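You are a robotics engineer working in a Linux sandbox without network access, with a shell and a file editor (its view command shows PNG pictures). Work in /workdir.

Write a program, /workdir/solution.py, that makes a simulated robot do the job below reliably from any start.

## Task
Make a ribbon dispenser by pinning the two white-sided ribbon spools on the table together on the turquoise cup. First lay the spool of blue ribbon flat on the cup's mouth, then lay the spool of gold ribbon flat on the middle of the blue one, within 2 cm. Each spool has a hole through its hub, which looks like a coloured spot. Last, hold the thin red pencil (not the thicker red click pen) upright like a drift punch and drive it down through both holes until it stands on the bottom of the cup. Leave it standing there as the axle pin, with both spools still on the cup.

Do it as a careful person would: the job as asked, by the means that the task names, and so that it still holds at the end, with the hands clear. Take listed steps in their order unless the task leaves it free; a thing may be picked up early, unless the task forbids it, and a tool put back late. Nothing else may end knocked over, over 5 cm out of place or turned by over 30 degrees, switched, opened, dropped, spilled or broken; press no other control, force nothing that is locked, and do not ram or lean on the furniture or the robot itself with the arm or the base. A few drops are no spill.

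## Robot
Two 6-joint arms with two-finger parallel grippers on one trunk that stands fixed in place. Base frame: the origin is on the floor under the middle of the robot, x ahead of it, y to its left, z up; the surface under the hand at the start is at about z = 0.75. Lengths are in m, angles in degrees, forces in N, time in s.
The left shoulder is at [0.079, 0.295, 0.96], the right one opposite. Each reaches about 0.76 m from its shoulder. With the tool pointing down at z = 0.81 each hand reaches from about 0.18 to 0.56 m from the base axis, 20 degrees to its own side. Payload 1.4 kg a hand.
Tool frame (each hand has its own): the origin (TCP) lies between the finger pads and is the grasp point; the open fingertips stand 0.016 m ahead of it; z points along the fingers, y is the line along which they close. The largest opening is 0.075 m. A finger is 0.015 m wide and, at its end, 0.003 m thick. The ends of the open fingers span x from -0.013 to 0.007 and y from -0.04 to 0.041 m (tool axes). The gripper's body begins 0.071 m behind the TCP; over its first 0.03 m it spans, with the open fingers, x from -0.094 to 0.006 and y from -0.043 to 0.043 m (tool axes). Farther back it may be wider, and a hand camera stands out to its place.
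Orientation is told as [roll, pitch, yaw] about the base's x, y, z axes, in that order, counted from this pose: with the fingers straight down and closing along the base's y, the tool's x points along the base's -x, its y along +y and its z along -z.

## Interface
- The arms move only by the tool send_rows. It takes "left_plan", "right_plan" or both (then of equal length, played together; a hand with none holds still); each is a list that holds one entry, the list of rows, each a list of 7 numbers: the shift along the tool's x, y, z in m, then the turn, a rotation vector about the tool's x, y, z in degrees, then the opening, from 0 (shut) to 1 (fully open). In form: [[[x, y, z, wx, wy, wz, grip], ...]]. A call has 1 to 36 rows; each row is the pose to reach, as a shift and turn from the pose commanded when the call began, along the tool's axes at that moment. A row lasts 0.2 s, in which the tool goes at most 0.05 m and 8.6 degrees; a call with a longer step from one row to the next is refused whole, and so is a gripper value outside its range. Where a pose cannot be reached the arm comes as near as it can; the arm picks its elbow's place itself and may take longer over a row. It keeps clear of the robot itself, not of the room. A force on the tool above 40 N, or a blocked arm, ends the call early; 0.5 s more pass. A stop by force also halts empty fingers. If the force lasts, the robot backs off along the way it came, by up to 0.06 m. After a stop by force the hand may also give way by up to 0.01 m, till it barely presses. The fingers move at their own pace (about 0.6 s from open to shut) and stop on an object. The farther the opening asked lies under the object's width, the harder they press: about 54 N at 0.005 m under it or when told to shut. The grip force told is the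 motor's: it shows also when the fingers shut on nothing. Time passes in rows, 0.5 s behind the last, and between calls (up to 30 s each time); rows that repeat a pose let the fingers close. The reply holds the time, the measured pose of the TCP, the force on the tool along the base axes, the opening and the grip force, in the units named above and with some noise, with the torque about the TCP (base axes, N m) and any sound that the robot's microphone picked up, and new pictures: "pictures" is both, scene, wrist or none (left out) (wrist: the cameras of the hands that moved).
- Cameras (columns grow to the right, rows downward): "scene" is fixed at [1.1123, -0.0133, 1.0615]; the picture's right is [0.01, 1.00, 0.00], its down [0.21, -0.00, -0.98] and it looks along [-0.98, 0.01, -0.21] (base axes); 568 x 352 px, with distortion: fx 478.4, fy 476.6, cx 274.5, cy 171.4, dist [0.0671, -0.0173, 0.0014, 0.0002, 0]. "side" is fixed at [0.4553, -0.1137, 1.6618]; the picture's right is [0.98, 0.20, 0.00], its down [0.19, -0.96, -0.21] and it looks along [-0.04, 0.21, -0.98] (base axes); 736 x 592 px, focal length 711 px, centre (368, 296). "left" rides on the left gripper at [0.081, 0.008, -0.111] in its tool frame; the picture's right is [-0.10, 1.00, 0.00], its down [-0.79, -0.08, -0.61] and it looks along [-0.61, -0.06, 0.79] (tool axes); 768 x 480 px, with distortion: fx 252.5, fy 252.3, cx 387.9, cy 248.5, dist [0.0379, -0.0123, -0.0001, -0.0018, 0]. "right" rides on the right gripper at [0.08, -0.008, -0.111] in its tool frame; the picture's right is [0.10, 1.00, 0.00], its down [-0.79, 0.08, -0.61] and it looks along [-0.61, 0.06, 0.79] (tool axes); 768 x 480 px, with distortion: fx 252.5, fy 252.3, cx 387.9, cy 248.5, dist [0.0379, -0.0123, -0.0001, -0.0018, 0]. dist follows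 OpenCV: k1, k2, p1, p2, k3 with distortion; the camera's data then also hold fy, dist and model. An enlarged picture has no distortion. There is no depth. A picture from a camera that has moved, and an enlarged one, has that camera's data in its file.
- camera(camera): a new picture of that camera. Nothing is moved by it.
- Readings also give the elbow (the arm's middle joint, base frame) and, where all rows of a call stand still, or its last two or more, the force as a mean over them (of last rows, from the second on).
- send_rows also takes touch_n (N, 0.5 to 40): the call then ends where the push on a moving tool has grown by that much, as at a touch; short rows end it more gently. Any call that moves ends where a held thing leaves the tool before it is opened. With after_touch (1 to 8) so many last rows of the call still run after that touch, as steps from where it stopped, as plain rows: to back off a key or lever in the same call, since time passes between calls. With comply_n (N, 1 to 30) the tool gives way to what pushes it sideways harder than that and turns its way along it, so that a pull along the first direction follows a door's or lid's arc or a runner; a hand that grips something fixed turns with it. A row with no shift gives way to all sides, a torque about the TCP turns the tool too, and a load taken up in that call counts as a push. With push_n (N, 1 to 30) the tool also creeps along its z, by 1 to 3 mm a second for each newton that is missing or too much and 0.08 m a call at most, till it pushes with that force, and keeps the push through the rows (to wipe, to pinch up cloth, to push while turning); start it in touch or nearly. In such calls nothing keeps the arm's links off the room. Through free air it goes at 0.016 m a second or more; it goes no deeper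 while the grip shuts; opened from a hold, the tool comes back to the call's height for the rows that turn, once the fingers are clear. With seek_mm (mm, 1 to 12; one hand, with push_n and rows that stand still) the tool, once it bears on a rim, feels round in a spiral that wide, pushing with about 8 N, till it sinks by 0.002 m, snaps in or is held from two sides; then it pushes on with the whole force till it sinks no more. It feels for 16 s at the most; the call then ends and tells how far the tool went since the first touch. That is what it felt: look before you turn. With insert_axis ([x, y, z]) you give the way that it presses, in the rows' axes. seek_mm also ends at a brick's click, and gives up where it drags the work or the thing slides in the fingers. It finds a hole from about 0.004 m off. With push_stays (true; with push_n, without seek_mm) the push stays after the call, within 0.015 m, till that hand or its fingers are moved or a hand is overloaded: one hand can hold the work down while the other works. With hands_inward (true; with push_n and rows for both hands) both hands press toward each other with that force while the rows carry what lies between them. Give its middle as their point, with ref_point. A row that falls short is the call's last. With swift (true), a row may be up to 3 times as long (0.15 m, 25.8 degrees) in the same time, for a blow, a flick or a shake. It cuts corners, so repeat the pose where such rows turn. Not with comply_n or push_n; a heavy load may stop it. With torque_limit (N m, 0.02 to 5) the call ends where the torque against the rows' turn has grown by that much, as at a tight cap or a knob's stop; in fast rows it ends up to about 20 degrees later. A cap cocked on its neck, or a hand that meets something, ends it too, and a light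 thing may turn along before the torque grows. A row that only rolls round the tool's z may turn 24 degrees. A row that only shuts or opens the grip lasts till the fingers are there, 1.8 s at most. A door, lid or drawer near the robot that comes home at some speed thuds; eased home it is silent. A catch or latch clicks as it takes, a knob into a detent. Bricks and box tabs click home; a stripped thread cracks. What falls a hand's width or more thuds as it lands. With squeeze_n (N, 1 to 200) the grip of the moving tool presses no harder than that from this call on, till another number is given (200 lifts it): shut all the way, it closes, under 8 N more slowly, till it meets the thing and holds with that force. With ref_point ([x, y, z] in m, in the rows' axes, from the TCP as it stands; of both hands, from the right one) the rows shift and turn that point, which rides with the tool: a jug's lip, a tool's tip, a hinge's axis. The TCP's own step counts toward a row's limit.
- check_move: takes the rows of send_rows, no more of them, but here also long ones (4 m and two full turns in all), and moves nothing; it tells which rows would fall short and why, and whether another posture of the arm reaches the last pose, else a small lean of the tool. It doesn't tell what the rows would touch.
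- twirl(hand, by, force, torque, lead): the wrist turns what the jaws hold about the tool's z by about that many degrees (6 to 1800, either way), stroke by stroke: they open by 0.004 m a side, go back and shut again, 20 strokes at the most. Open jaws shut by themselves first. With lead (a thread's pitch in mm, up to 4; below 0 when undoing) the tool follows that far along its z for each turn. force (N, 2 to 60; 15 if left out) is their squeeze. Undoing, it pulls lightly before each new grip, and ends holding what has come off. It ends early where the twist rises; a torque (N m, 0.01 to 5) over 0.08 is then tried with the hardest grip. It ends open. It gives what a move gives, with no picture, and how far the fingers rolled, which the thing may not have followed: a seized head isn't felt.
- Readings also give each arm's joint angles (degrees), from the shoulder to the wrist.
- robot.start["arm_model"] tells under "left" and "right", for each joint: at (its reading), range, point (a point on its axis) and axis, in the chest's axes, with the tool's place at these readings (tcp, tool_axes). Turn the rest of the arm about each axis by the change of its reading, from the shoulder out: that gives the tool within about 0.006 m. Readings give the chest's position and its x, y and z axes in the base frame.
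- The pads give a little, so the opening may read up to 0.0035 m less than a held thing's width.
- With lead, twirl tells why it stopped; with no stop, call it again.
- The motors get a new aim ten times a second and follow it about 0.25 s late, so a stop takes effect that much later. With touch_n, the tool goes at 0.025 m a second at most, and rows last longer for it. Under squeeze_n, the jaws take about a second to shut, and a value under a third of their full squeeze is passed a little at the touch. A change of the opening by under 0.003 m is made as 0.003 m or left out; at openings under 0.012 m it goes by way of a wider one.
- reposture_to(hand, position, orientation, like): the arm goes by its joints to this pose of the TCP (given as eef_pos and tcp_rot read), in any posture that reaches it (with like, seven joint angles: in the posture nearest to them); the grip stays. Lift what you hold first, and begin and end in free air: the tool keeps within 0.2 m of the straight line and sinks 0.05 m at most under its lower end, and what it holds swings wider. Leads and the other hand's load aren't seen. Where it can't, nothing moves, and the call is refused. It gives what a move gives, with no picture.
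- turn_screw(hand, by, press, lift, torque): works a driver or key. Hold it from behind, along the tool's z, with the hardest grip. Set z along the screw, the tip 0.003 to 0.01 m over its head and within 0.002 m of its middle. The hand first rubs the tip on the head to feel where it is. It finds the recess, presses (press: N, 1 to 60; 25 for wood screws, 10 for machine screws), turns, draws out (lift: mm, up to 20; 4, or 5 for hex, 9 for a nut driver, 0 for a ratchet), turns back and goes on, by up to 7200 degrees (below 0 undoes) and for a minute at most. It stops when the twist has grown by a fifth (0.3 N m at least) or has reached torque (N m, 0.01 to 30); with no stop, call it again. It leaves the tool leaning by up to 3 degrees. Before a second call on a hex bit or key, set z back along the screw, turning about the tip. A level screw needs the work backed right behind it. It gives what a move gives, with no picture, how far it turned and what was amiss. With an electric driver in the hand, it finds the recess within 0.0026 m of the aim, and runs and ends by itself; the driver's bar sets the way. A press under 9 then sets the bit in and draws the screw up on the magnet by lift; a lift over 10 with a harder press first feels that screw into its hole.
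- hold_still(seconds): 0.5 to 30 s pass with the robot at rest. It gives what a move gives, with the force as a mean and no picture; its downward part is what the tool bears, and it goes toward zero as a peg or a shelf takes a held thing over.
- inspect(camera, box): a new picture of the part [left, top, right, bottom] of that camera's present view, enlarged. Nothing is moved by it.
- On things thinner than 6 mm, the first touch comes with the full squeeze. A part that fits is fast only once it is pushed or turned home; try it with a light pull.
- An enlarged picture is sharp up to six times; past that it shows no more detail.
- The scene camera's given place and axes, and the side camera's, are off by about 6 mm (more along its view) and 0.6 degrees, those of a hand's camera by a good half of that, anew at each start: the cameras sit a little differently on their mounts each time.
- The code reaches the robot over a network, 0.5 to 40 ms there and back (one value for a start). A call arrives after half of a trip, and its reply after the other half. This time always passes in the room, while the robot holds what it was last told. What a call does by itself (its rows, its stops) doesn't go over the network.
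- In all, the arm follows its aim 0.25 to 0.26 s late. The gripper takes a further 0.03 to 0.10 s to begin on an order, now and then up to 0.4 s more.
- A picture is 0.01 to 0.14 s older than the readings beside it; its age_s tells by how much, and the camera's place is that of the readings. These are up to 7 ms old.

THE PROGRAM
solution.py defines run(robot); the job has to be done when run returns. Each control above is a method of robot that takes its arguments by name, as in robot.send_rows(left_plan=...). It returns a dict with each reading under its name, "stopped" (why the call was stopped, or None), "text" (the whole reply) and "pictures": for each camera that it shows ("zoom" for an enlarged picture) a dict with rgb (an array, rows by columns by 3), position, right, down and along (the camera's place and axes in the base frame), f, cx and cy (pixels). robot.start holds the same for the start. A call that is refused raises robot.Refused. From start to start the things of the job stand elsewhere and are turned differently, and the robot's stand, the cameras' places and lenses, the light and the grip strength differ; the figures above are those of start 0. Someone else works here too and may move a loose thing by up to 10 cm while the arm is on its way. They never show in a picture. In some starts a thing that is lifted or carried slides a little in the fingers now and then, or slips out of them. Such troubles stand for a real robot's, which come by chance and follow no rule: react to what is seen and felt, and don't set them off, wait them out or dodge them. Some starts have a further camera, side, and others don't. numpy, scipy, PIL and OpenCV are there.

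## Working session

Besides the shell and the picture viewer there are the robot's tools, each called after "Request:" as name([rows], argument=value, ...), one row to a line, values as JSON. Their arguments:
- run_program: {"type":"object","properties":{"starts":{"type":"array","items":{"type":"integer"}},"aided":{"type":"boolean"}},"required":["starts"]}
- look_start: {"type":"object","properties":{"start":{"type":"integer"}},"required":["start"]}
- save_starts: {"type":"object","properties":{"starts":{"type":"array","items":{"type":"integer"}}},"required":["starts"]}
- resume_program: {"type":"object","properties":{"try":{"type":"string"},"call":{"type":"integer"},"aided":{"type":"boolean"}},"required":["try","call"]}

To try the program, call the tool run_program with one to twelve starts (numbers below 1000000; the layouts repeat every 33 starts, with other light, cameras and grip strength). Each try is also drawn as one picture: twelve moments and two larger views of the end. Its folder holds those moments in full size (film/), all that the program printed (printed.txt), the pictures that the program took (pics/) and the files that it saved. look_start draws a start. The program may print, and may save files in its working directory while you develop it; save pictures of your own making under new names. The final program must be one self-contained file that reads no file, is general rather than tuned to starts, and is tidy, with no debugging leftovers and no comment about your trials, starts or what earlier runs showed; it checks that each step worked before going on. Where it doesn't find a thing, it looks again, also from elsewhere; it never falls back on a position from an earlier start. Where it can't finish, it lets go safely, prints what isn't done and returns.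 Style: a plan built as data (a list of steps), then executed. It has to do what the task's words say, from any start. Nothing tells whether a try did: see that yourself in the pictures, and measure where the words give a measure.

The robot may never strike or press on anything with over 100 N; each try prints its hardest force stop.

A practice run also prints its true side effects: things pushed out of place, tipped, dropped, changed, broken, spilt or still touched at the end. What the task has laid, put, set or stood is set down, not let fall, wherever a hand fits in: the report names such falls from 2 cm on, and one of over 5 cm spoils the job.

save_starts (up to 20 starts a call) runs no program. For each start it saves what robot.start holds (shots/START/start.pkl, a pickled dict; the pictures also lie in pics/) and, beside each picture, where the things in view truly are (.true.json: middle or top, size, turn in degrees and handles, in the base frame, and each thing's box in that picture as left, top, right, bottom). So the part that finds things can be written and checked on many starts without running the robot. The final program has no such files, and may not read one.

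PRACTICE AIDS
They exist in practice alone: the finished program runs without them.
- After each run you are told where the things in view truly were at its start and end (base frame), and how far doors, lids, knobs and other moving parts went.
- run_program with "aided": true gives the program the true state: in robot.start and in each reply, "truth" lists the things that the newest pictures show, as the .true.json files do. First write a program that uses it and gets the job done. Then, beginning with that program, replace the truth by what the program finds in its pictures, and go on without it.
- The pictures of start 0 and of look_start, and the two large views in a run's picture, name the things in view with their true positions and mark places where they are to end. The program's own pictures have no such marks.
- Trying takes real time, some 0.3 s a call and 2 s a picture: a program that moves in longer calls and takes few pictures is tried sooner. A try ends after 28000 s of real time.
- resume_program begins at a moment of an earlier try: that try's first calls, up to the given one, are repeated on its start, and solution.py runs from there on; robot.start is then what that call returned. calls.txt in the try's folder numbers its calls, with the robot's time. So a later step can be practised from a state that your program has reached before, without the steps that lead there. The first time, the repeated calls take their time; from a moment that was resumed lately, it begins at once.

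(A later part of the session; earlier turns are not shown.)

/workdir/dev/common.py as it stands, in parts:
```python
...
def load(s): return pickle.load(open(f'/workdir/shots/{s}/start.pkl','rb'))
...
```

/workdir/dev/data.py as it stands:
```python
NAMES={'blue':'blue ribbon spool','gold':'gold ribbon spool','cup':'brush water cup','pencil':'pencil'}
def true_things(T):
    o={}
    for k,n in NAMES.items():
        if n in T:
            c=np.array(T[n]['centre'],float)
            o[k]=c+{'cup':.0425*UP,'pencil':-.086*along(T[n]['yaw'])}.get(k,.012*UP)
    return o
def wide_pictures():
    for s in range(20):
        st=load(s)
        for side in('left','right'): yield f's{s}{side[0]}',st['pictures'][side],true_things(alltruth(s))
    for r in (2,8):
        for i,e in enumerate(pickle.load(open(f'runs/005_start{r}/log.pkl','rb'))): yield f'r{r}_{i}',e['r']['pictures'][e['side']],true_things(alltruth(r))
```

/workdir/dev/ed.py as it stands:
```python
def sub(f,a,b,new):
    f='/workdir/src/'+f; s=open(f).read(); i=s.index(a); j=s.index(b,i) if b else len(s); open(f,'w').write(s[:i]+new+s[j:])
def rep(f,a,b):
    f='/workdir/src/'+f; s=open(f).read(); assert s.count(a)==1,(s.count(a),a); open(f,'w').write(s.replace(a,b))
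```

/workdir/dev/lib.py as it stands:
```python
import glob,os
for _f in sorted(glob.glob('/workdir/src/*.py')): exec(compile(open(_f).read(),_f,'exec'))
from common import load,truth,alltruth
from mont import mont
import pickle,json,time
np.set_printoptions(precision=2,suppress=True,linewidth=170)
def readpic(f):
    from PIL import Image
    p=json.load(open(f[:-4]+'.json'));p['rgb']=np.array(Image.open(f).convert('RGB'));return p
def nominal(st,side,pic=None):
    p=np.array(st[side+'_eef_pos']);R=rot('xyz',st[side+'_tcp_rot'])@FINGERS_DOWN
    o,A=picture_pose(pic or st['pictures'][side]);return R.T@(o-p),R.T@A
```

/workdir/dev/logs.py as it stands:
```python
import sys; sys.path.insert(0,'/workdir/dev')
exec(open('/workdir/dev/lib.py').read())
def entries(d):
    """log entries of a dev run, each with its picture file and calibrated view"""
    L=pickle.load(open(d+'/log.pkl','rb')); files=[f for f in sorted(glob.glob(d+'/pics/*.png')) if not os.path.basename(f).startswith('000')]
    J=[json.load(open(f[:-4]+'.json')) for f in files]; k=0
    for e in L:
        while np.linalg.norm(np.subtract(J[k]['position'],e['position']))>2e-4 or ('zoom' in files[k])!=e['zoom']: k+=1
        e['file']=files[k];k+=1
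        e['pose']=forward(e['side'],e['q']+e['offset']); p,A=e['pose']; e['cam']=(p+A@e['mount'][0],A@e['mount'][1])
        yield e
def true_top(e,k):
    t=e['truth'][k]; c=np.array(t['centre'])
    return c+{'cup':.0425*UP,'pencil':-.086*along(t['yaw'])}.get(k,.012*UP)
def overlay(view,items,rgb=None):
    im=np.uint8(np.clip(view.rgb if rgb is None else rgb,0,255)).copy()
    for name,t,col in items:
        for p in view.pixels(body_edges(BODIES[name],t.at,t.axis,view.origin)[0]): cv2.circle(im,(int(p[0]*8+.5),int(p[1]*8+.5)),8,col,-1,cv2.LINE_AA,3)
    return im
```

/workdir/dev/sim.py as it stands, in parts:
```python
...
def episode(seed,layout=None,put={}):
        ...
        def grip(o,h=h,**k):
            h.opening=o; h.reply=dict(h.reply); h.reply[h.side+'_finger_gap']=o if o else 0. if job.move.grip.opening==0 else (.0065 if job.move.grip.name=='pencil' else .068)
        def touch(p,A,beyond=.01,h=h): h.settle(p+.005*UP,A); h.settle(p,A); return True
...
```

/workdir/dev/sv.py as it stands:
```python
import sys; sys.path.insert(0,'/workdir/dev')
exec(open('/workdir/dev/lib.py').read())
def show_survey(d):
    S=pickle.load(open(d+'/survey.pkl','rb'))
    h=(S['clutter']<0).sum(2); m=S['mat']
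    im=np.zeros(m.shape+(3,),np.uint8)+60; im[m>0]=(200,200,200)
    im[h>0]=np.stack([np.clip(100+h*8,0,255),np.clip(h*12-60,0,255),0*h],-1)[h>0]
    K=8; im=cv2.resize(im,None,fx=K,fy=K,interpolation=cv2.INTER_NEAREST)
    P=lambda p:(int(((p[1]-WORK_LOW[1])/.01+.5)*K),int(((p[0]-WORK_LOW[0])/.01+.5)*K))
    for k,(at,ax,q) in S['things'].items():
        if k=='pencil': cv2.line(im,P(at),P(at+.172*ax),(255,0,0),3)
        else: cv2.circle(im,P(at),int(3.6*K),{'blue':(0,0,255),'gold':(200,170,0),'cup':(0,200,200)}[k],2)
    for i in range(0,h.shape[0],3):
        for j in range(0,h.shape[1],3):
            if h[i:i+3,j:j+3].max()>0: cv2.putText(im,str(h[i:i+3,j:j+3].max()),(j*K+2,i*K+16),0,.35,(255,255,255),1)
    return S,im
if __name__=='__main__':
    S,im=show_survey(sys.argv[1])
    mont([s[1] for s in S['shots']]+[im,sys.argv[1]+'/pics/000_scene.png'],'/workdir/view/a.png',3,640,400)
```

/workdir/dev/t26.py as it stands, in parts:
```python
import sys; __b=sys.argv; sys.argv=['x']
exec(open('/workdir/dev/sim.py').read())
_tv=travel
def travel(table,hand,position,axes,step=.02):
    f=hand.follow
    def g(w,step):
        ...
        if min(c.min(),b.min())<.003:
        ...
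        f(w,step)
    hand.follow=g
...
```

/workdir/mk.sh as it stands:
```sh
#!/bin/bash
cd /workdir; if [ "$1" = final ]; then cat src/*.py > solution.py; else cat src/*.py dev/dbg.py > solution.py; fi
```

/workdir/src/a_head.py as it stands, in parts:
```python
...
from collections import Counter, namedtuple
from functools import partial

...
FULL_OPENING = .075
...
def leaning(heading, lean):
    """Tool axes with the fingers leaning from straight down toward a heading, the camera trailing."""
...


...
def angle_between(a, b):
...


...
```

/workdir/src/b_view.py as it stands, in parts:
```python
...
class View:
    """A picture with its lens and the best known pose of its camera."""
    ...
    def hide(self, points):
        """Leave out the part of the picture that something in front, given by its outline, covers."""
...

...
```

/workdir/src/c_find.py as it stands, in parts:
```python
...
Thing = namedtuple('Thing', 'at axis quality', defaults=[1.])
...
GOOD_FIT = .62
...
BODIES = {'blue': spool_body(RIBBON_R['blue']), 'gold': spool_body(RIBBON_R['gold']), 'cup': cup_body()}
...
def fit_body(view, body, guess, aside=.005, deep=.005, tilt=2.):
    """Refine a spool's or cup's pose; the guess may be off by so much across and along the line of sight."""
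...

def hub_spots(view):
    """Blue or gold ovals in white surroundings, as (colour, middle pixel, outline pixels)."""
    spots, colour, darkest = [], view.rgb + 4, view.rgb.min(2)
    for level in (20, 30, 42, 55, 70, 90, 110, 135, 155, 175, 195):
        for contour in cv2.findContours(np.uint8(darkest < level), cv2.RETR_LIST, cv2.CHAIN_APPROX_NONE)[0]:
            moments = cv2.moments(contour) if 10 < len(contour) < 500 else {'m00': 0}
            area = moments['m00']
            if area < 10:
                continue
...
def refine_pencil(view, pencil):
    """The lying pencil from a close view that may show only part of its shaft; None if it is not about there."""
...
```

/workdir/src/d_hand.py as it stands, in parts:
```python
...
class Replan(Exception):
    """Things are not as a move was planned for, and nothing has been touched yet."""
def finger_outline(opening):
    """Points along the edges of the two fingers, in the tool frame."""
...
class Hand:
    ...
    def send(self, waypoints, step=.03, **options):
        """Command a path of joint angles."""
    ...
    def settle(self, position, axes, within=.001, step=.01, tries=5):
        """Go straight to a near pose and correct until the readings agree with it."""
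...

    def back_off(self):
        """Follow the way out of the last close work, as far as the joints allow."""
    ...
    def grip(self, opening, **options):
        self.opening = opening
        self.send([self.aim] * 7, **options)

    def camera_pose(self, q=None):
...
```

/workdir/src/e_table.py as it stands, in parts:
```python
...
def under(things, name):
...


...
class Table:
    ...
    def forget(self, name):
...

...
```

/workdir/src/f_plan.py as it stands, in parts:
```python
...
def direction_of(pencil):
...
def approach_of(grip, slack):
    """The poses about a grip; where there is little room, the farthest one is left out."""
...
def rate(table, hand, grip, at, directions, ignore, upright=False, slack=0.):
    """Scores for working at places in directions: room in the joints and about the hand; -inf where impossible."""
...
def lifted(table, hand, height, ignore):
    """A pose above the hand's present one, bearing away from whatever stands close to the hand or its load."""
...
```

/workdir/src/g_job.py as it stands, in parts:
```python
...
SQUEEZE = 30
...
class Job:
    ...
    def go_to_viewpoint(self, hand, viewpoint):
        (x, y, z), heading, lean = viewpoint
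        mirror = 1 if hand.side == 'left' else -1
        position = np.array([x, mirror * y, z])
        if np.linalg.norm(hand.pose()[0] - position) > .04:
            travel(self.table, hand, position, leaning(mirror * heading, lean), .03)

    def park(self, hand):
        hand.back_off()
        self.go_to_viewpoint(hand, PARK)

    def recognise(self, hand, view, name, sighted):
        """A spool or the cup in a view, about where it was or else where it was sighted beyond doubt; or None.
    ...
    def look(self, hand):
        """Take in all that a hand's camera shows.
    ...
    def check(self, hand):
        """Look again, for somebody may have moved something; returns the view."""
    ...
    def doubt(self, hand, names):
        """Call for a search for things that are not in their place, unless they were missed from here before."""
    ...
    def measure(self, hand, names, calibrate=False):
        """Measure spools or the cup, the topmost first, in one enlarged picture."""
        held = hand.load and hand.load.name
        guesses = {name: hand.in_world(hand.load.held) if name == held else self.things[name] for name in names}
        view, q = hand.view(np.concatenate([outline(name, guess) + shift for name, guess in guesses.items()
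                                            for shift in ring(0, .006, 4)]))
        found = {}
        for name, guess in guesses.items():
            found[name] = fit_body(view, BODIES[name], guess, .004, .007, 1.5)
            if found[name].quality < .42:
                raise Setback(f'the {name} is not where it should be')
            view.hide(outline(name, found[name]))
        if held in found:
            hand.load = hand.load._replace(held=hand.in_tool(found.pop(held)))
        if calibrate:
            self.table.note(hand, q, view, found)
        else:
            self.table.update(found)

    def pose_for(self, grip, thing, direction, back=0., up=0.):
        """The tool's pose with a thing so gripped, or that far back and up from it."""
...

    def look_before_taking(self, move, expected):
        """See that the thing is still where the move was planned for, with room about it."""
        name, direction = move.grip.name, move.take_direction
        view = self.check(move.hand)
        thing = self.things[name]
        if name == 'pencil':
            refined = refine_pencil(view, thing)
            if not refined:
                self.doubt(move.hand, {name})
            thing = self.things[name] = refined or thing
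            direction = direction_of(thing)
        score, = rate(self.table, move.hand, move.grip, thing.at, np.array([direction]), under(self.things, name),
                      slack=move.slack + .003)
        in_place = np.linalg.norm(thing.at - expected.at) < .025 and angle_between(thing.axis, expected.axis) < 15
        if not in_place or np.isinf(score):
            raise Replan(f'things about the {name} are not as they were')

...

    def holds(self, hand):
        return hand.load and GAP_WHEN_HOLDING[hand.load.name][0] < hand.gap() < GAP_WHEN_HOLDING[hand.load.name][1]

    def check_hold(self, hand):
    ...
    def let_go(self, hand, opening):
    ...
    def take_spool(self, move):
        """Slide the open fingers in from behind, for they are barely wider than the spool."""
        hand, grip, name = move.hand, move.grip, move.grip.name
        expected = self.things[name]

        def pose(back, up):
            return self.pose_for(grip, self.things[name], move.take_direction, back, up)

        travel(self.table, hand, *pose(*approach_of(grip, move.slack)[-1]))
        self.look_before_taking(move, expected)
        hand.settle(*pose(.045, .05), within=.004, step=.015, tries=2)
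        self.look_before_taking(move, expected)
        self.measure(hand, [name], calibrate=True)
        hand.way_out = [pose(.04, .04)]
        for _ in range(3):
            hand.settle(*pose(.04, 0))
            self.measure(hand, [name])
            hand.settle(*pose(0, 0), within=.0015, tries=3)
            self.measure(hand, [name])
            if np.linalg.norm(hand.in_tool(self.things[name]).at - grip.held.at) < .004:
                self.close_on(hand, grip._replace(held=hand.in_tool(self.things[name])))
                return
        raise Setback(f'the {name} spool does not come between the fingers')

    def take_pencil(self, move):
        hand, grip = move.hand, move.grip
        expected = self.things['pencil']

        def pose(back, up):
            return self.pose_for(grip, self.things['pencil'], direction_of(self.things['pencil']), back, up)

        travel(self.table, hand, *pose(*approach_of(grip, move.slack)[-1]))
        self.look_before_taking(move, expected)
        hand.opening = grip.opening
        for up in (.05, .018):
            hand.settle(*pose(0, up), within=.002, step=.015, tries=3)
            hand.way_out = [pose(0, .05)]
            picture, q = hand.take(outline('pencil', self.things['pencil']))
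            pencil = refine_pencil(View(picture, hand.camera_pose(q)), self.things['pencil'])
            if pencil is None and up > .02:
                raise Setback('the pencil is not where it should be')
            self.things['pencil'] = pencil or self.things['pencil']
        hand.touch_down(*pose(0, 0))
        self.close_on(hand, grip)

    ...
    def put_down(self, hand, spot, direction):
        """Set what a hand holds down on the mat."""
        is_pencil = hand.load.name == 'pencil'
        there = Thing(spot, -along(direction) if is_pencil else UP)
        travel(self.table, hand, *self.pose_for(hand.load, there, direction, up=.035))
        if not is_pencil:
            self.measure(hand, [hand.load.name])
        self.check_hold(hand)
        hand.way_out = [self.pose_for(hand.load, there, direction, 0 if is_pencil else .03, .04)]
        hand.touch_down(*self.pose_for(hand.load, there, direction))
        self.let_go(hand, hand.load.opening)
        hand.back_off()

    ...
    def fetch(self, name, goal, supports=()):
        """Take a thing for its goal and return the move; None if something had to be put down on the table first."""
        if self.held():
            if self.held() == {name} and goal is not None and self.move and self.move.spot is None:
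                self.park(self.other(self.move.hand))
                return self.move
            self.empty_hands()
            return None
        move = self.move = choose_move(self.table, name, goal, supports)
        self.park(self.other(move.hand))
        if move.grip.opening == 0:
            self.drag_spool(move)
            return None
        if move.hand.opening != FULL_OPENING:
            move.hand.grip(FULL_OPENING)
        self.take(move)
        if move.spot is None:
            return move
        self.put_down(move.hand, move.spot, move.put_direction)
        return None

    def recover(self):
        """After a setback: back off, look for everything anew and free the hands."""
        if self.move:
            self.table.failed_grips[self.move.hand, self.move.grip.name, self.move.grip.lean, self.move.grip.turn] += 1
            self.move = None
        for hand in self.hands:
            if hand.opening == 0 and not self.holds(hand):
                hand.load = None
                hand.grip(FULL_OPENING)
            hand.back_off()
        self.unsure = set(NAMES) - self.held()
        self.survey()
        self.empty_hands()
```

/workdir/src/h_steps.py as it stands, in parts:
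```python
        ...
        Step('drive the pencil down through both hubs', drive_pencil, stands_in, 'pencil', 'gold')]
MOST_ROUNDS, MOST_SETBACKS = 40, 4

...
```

```bash
cd /workdir && cat > dev/t28.py <<'E'
# does the fit of a held spool find its way from a wrong guess (a slide in the fingers)?
import sys; __argv=sys.argv; sys.argv=sys.argv[:1]
exec(open('/workdir/dev/t17.py').read()); exec(open('/workdir/dev/logs.py').read())
rng=np.random.default_rng(0); res={}
for d in sorted(glob.glob('runs/019*'))[int(__argv[1])::2]:
  last=None
  for e in entries(d):
    if not(e['zoom'] and e['load'] and e['load'][0]!='pencil') or e['load'][0]==last: continue
    name=last=e['load'][0]
    v=View(readpic(e['file']),e['cam']); p,A=e['pose']
    for part in [*finger_outline(e['gap']-.003),np.array([(x, y, -.066) for x in (-.4, .006) for y in (-.07, .07)])]: v.hide(p+part@A.T)
    h=Thing(*e['load'][1]); ref=fit_body(v,BODIES[name],Thing(p+A@h.at,A@h.axis),.004,.007,1.5); ref=fit_body(v,BODIES[name],ref,.002,.003,1)
    for sh,tl in ((0,0),(.005,0),(.01,0),(.002,5),(.002,10),(.004,20),(.008,12)):
        R_=Rotation.from_rotvec(A[:,1]*tl*rng.choice([-1,1]),degrees=True).as_matrix(); a=rng.uniform(0,6.28)
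        g=Thing(p+R_@(ref.at-p)+sh*(np.cos(a)*A[:,0]+np.sin(a)*A[:,2]),R_@ref.axis)
        f=fit_body(v,BODIES[name],g,.004,.007,1.5); f2=fit_held(v,name,g,p,A) if 'fit_held' in globals() else f
        res.setdefault((sh,tl),[]).append([np.linalg.norm(f.at-ref.at)*1e3,angle_between(f.axis,ref.axis),f.quality,np.linalg.norm(f2.at-ref.at)*1e3,angle_between(f2.axis,ref.axis),f2.quality])
for k,r in res.items():
    print(k); print('   ',*['%.0f/%.0f/%.2f'%tuple(x[:3]) for x in r]); 
    if 'fit_held' in globals(): print('  >',*['%.0f/%.0f/%.2f'%tuple(x[3:]) for x in r])
E
OMP_NUM_THREADS=1 python3 -W ignore dev/t28.py 0
```

```text
(0, 0)
    0/0/0.70 0/0/0.68 0/0/0.71 0/0/0.63 2/2/0.60 0/0/0.67 0/0/0.72 0/0/0.66 0/0/0.70 0/0/0.67
(0.005, 0)
    0/0/0.70 0/0/0.68 0/0/0.70 0/0/0.63 0/0/0.58 0/0/0.67 0/0/0.72 0/0/0.66 0/0/0.70 0/0/0.67
(0.01, 0)
    0/0/0.70 0/0/0.68 0/0/0.70 0/0/0.64 2/2/0.59 0/0/0.67 0/0/0.72 0/0/0.66 0/0/0.70 0/0/0.67
(0.002, 5)
    0/0/0.71 0/0/0.68 0/0/0.70 0/0/0.61 0/0/0.58 0/0/0.67 0/0/0.72 0/0/0.67 0/0/0.70 0/0/0.66
(0.002, 10)
    7/4/0.44 11/6/0.45 15/7/0.35 2/3/0.49 4/3/0.54 9/10/0.40 9/6/0.39 10/7/0.40 3/1/0.54 12/7/0.39
(0.004, 20)
    13/21/0.36 12/19/0.34 13/19/0.35 21/17/0.36 14/20/0.31 15/21/0.37 5/19/0.33 12/20/0.33 2/17/0.25 10/20/0.21
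(0.008, 12)
    8/8/0.32 5/8/0.34 15/7/0.36 1/7/0.34 4/3/0.54 14/12/0.23 1/4/0.58 19/9/0.45 5/4/0.43 12/8/0.38
```

```bash
cd /workdir && python3 - <<'E'
exec(open('dev/ed.py').read())
rep('c_find.py','''def hub_spots(view):''','''def fit_swung(view, body, guess, pivot, hinge):
    """Refine the pose of a held spool that may have swung about the line between the fingers."""
    swings = Rotation.from_rotvec(np.arange(-32, 33, 8)[:, None] * hinge, degrees=True).as_matrix()
    fits = [fit_body(view, body, Thing(pivot + swing @ (guess.at - pivot), swing @ guess.axis), .004, .007, 1.5)
            for swing in swings]
    return max(fits, key=lambda fit: fit.quality)


def hub_spots(view):''')
rep('g_job.py','''            if found[name].quality < .42:
''','''            if name == held and found[name].quality < GOOD_FIT:
                position, axes = hand.pose()
                found[name] = fit_swung(view, BODIES[name], guess, position, axes[:, 1])
            if found[name].quality < .42:
''')
rep('../dev/t28.py',"rng=np.random","def fit_held(v,name,g,p,A):\n    f=fit_body(v,BODIES[name],g,.004,.007,1.5)\n    return f if f.quality>GOOD_FIT else fit_swung(v,BODIES[name],g,p,A[:,1])\nrng=np.random")
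E
export OMP_NUM_THREADS=1; (python3 -W ignore dev/t28.py 0 > /tmp/a.txt & python3 -W ignore dev/t28.py 1 > /tmp/b.txt; wait); cat /tmp/a.txt /tmp/b.txt | grep -E "^\(|>"
```

```text
(0, 0)
  > 0/0/0.70 0/0/0.68 0/0/0.71 0/0/0.63 2/2/0.60 0/0/0.67 0/0/0.72 0/0/0.66 0/0/0.70 0/0/0.67
(0.005, 0)
  > 0/0/0.70 0/0/0.68 0/0/0.70 0/0/0.63 1/1/0.60 0/0/0.67 0/0/0.72 0/0/0.66 0/0/0.70 0/0/0.67
(0.01, 0)
  > 0/0/0.70 0/0/0.68 0/0/0.70 0/0/0.64 1/1/0.61 0/0/0.67 0/0/0.72 0/0/0.66 0/0/0.70 0/0/0.67
(0.002, 5)
  > 0/0/0.71 0/0/0.68 0/0/0.70 0/0/0.63 1/1/0.60 0/0/0.67 0/0/0.72 0/0/0.67 0/0/0.70 0/0/0.66
(0.002, 10)
  > 0/0/0.71 0/0/0.68 0/0/0.70 0/0/0.64 1/1/0.60 1/0/0.67 0/0/0.72 0/0/0.66 0/0/0.70 0/0/0.67
(0.004, 20)
  > 0/0/0.70 0/0/0.68 0/0/0.71 0/0/0.64 2/2/0.59 0/0/0.67 0/0/0.72 0/0/0.66 0/0/0.70 0/0/0.67
(0.008, 12)
  > 0/0/0.71 0/0/0.68 0/0/0.70 0/0/0.64 2/2/0.60 0/0/0.68 0/0/0.71 0/0/0.67 0/0/0.70 0/0/0.67
(0, 0)
  > 0/0/0.67 0/0/0.66 0/0/0.73 0/0/0.68 0/0/0.71 0/0/0.70 1/1/0.65 0/0/0.69 0/0/0.71 0/0/0.67 0/0/0.70 0/0/0.64
(0.005, 0)
  > 0/0/0.67 3/1/0.66 0/0/0.73 0/0/0.68 0/0/0.71 0/0/0.71 4/1/0.62 2/0/0.71 0/0/0.71 0/0/0.67 0/0/0.69 1/0/0.64
(0.01, 0)
  > 0/0/0.67 3/1/0.66 0/0/0.73 0/0/0.68 0/0/0.71 2/0/0.70 4/1/0.63 0/0/0.68 0/0/0.70 0/0/0.67 0/0/0.69 0/0/0.62
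(0.002, 5)
  > 0/0/0.68 0/0/0.66 0/0/0.74 0/0/0.67 1/0/0.71 0/0/0.71 1/1/0.65 2/0/0.71 0/0/0.71 1/0/0.68 0/0/0.70 1/0/0.64
(0.002, 10)
  > 0/0/0.67 3/1/0.66 0/0/0.74 0/0/0.68 0/0/0.70 0/0/0.70 1/1/0.65 0/0/0.69 0/0/0.71 0/0/0.67 0/0/0.70 1/1/0.68
(0.004, 20)
  > 0/0/0.68 3/1/0.67 0/0/0.74 0/0/0.68 0/0/0.72 0/0/0.70 2/2/0.65 2/0/0.71 0/0/0.70 0/0/0.67 0/0/0.70 1/0/0.65
(0.008, 12)
  > 0/0/0.68 3/1/0.66 0/0/0.74 0/0/0.68 0/0/0.71 0/0/0.70 2/2/0.65 2/0/0.71 0/0/0.71 0/0/0.68 0/0/0.69 1/0/0.63
```

```bash
cd /workdir && grep -n -B6 -A22 "STOP" runs/019_start36/trace.txt | cut -c1-210; grep -n -i -B1 -A1 "left the\|slip" runs/019_start36/calls.txt | cut -c1-300 | head
```

```text
91- 162.4 #110   settle [317,-88,791] err [0.3 0.8 1.1] 0.1
92- 162.4 #111 pencil [317.3 -65.  760. ] tilt [ -0.4 -57.3] q1.00 TRUE pencil [314,-156,760] y-90 t9
93- 163.8 #112   settle [317,-87,778] err [ 0.5 -0.5  0.5] 0.2
94- 164.9 #113   nudge [317,-87,773] err [ 0.8 -0.3  2.6] F [0.1, -0.5, 4.7]
95- 167.6 #114 closed pencil 0.0067 32.0
96- 169.7 #115   settle [317,-88,815] err [ 0.2 -0.6 -0.1] 0.1
97: 169.7 #116 STOP stopped in row 5 (right hand): the held thing left the tool; the commanded pose is now the measured one
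98- 171.8 #116 travel raised Setback('stopped in row 5 (right hand): the held thing left the tool; the commanded pose is now the measured one')
99- 177.9 #118   travel right [360,-270,1020] err [ 0.9 -1.   0.7]
100- 177.9 #119 look right cup[456,-52,841] blue[451,-48,865] gold[452,-48,889] pencil[309,-71,760]  off [-0.6  0.2 -1.   0.2 -0.  -1.5]
101- 177.9 #119 MOVE pencil 1.20 right lean 0 turn 0 take 91 spot None put 80.0
102- 182.7 #120   travel right [310,-153,902] err [ 0.2 -0.9 -2.2]
103- 182.7 #121 look right cup[457,-45,841] blue[452,-41,865] gold[453,-41,889] pencil[308,-67,760]  off [-0.4  0.  -0.7  0.  -0.3 -1.8]
104- 182.7 #122 pencil [307.4 -66.  760. ] tilt [  1.5 -57.3] q1.00 TRUE pencil [306,-155,760] y-89 t9
105- 187.7 #124   settle [308,-88,822] err [ 1.4 -0.4  0.2] 0.2
106- 187.7 #125 pencil [307.4 -62.  760. ] tilt [  1.5 -57.3] q1.00 TRUE pencil [306,-155,760] y-89 t9
107- 189.1 #126   settle [308,-84,790] err [1.  0.6 0.9] 0.3
108- 189.1 #127 pencil [307.7 -61.  760.1] tilt [  1.1 -57.3] q1.00 TRUE pencil [306,-155,760] y-89 t9
109- 190.5 #128   settle [308,-83,777] err [-0.4  0.5  0.7] 0.1
110- 191.8 #129   nudge [308,-83,772] err [-0.1  0.2  2.6] F [-0.9, -0.9, 3.1]
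111- 194.5 #130 closed pencil 0.0067 30.9
112- 196.6 #131   settle [308,-83,815] err [-2.  -1.2 -1. ] 0.1
113- 206.7 #133   travel right [451,-53,1074] err [-3.1  2.6 -1.2]
114- 212.3 #134   travel left [453,59,984] err [-0.3  1.7 -2.2]
115- 212.3 #135 look left cup[456,-50,841] blue[451,-45,865] gold[452,-46,889]  off [ 0.1 -0.2 -0.3  0.1  2.2  1.4]
116- 212.3 #137 measure left gold [452.3 -43.6 890.5] tilt [0.3 0.4] q0.72 blue [450.4 -45.9 865.1] tilt [-0.2  0.4] q0.77 cup [454.9 -46.9 841.3] tilt [0.3 0.2] q0.91 TRUE gold [447,-47,877] y-113 t0 TRUE blue
117- 212.3 #139 shaft [-6.1 10.1 34.9] [ -5.5  10.2 135. ] TRUE pencil [441,-37,1000] y177 t90 TRUE gold [447,-47,877] y-113 t0
118- 219.2 #144   settle [451,-61,1089] err [ 0.4 -0.   0.9] 0.4
119- 219.2 #146 shaft [-0.3 -0.1 55. ] [  0.    0.1 136. ] TRUE pencil [447,-48,1017] y37 t90 TRUE gold [447,-47,877] y-113 t0
```

```bash
cd /workdir && python3 - <<'E'
exec(open('dev/ed.py').read())
rep('d_hand.py','''        self.opening = opening
        self.send([self.aim] * 7, **options)
''','''        if opening != self.opening:
            self.opening = opening
            self.send([self.aim] * 7, **options)
''')
rep('g_job.py','''            travel(self.table, hand, position, leaning(mirror * heading, lean), .03)
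''','''            travel(self.table, hand, position, leaning(mirror * heading, lean), .03)
        if not hand.load:
            hand.grip(FULL_OPENING)
''')
sub('g_job.py','    def look_before_taking(','    def holds(','''    def come_near(self, move, direction):
        """Go to the farthest pose about a grip, with the fingers no wider than they must be, and have a look."""
        hand, grip, thing = move.hand, move.grip, self.things[move.grip.name]
        hand.grip(min(hand.opening, grip.opening))
        travel(self.table, hand, *self.pose_for(grip, thing, direction, *approach_of(grip, move.slack)[-1]))
        hand.grip(grip.opening)
        self.look_before_taking(move, thing)

    def look_before_taking(self, move, expected):
        """See that the thing is still where the move was planned for, with room about it."""
        name, direction = move.grip.name, move.take_direction
        view = self.check(move.hand)
        thing = self.things[name]
        if name == 'pencil':
            refined = refine_pencil(view, thing)
            if not refined:
                self.doubt(move.hand, {name})
            thing = self.things[name] = refined or thing
            direction = direction_of(thing)
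        score, = rate(self.table, move.hand, move.grip, thing.at, np.array([direction]), under(self.things, name),
                      slack=move.slack + .003)
        in_place = np.linalg.norm(thing.at - expected.at) < .025 and angle_between(thing.axis, expected.axis) < 15
        if not in_place or np.isinf(score):
            raise Replan(f'things about the {name} are not as they were')

    def close_on(self, hand, grip):
        hand.load = grip
        hand.grip(0, squeeze_n=SQUEEZE)
        self.check_hold(hand)
        hand.way_out = [lifted(self.table, hand, .04, [grip.name, *under(self.things, grip.name)])]
        self.table.forget(grip.name)

''')
rep('g_job.py','''    def come_near(self, move, direction):''','''    def come_near(self, move):''')
rep('g_job.py','''*self.pose_for(grip, thing, direction, *approach_of(grip, move.slack)[-1]))''','''*self.pose_for(grip, thing, move.take_direction, *approach_of(grip, move.slack)[-1]))''')
rep('g_job.py','''        travel(self.table, hand, *pose(*approach_of(grip, move.slack)[-1]))
        self.look_before_taking(move, expected)
        hand.settle(*pose(.045, .05)''','''        self.come_near(move)
        hand.settle(*pose(.045, .05)''')
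rep('g_job.py','''        expected = self.things['pencil']

''','''
''')
rep('g_job.py','''        travel(self.table, hand, *pose(*approach_of(grip, move.slack)[-1]))
        self.look_before_taking(move, expected)
        hand.opening = grip.opening
''','''        self.come_near(move)
''')
rep('g_job.py','''        hand.opening = grip.opening
        travel(self.table, hand, *pose(expected.at, *approach_of(grip, move.slack)[-1]))
        self.look_before_taking(move, expected)
''','''        self.come_near(move)
''')
rep('g_job.py','''        hand.back_off()
        hand.grip(FULL_OPENING)

    def put_down''','''        hand.back_off()

    def put_down''')
rep('g_job.py','''        if not is_pencil:
            self.measure(hand, [hand.load.name])
''','''        if not is_pencil:
            with suppress(Setback):
                self.measure(hand, [hand.load.name])
''')
rep('g_job.py','''        if move.hand.opening != FULL_OPENING:
            move.hand.grip(FULL_OPENING)
''','')
rep('g_job.py','''            if hand.opening == 0 and not self.holds(hand):
                hand.load = None
                hand.grip(FULL_OPENING)
''','''            if hand.load and not self.holds(hand):
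                self.let_go(hand, hand.load.opening)
''')
rep('a_head.py','from functools','from contextlib import suppress\nfrom functools')
rep('h_steps.py','MOST_ROUNDS, MOST_SETBACKS = 40, 4','MOST_ROUNDS, MOST_SETBACKS = 40, 6')
E
grep -n "def let_go" -A5 src/g_job.py
```

```text
217:    def let_go(self, hand, opening):
218-        self.things[hand.load.name] = hand.in_world(hand.load.held)
219-        hand.load = None
220-        hand.grip(opening)
221-
222-    def take(self, move):
```

```bash
cd /workdir && python3 - <<'E'
exec(open('dev/ed.py').read())
rep('g_job.py','''                self.let_go(hand, hand.load.opening)
            hand.back_off()
        self.unsure''','''                opening, hand.load = hand.load.opening, None
                hand.grip(opening)
            hand.back_off()
        self.unsure''')
rep('../dev/sim.py',"            h.opening=o; h.reply","            if o==h.opening: return\n            h.opening=o; h.reply")
rep('../dev/sim.py',"o if o else 0. if job.move.grip.opening==0 else","o if o else 0. if not h.load else")
E
./mk.sh; export OMP_NUM_THREADS=1; (python3 -W ignore dev/t26.py 1013 21 1038 1036 > /tmp/a.txt &  python3 -W ignore dev/t26.py 140 1113 1033 141 > /tmp/b.txt; wait); cat /tmp/a.txt /tmp/b.txt | cut -c1-330
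```

```text
1013 L13 blue [[400,-13],[441,103],[654,193]] ok clear 13  across 0.87 bL1.5 gL1.5 pR0.6> pR1.0 
21 L11 cup [[611,-185],[430,32],[660,17]] ok clear 5  across 0.40 bR1.7 gL1.0> gR1.6 pR0.2>! pR1.4 
1038 L8 gold [[396,-34],[346,86],[559,218]] ok clear 17  across 0.92 bL1.7 DRAG10gL0.4> gL1.6 pR0.8> pL1.2 
1036 L6 - [[476,37],[476,155],[594,182]] ok clear 27  across 0.85 DRAG48bR0.7> bL1.7 DRAG30gL1.2> gL1.5 pR1.0> pR1.4 
140 L10 cup [[516,-68],[340,94],[577,164]] ok clear 10  across 0.99 bR1.7 gL1.5 pR0.6 
1113 L8 - [[577,-113],[344,79],[617,109]] ok clear 17  across 0.93 bR1.7 gL1.4> gR1.7 pR0.7> pR1.2 
1033 L18 gold [[554,25],[539,157],[641,54]] ok clear -2 ('left', None, 24) across 0.82 DRAG48bR0.8> bL1.7 gL-0.1!! pR0.7> pR1.4 ["   left from [511.  49. 911.] [array([624., 101., 910.]), array([624., 101., 824.])] c0 36 cmin -2@39/40 arms 326 326 {'cup': (26, -55), 'pencil': (123, -46), 'gold': (34, -77), 'blue': (26, -55)} lea
141 L11 cup [[622,-195],[430,32],[660,17]] ok clear 21  across 0.54 bR1.7 gL1.0> gR1.6 pR0.1> pR1.4 pR1.3 ['the pile cannot be watched']
```

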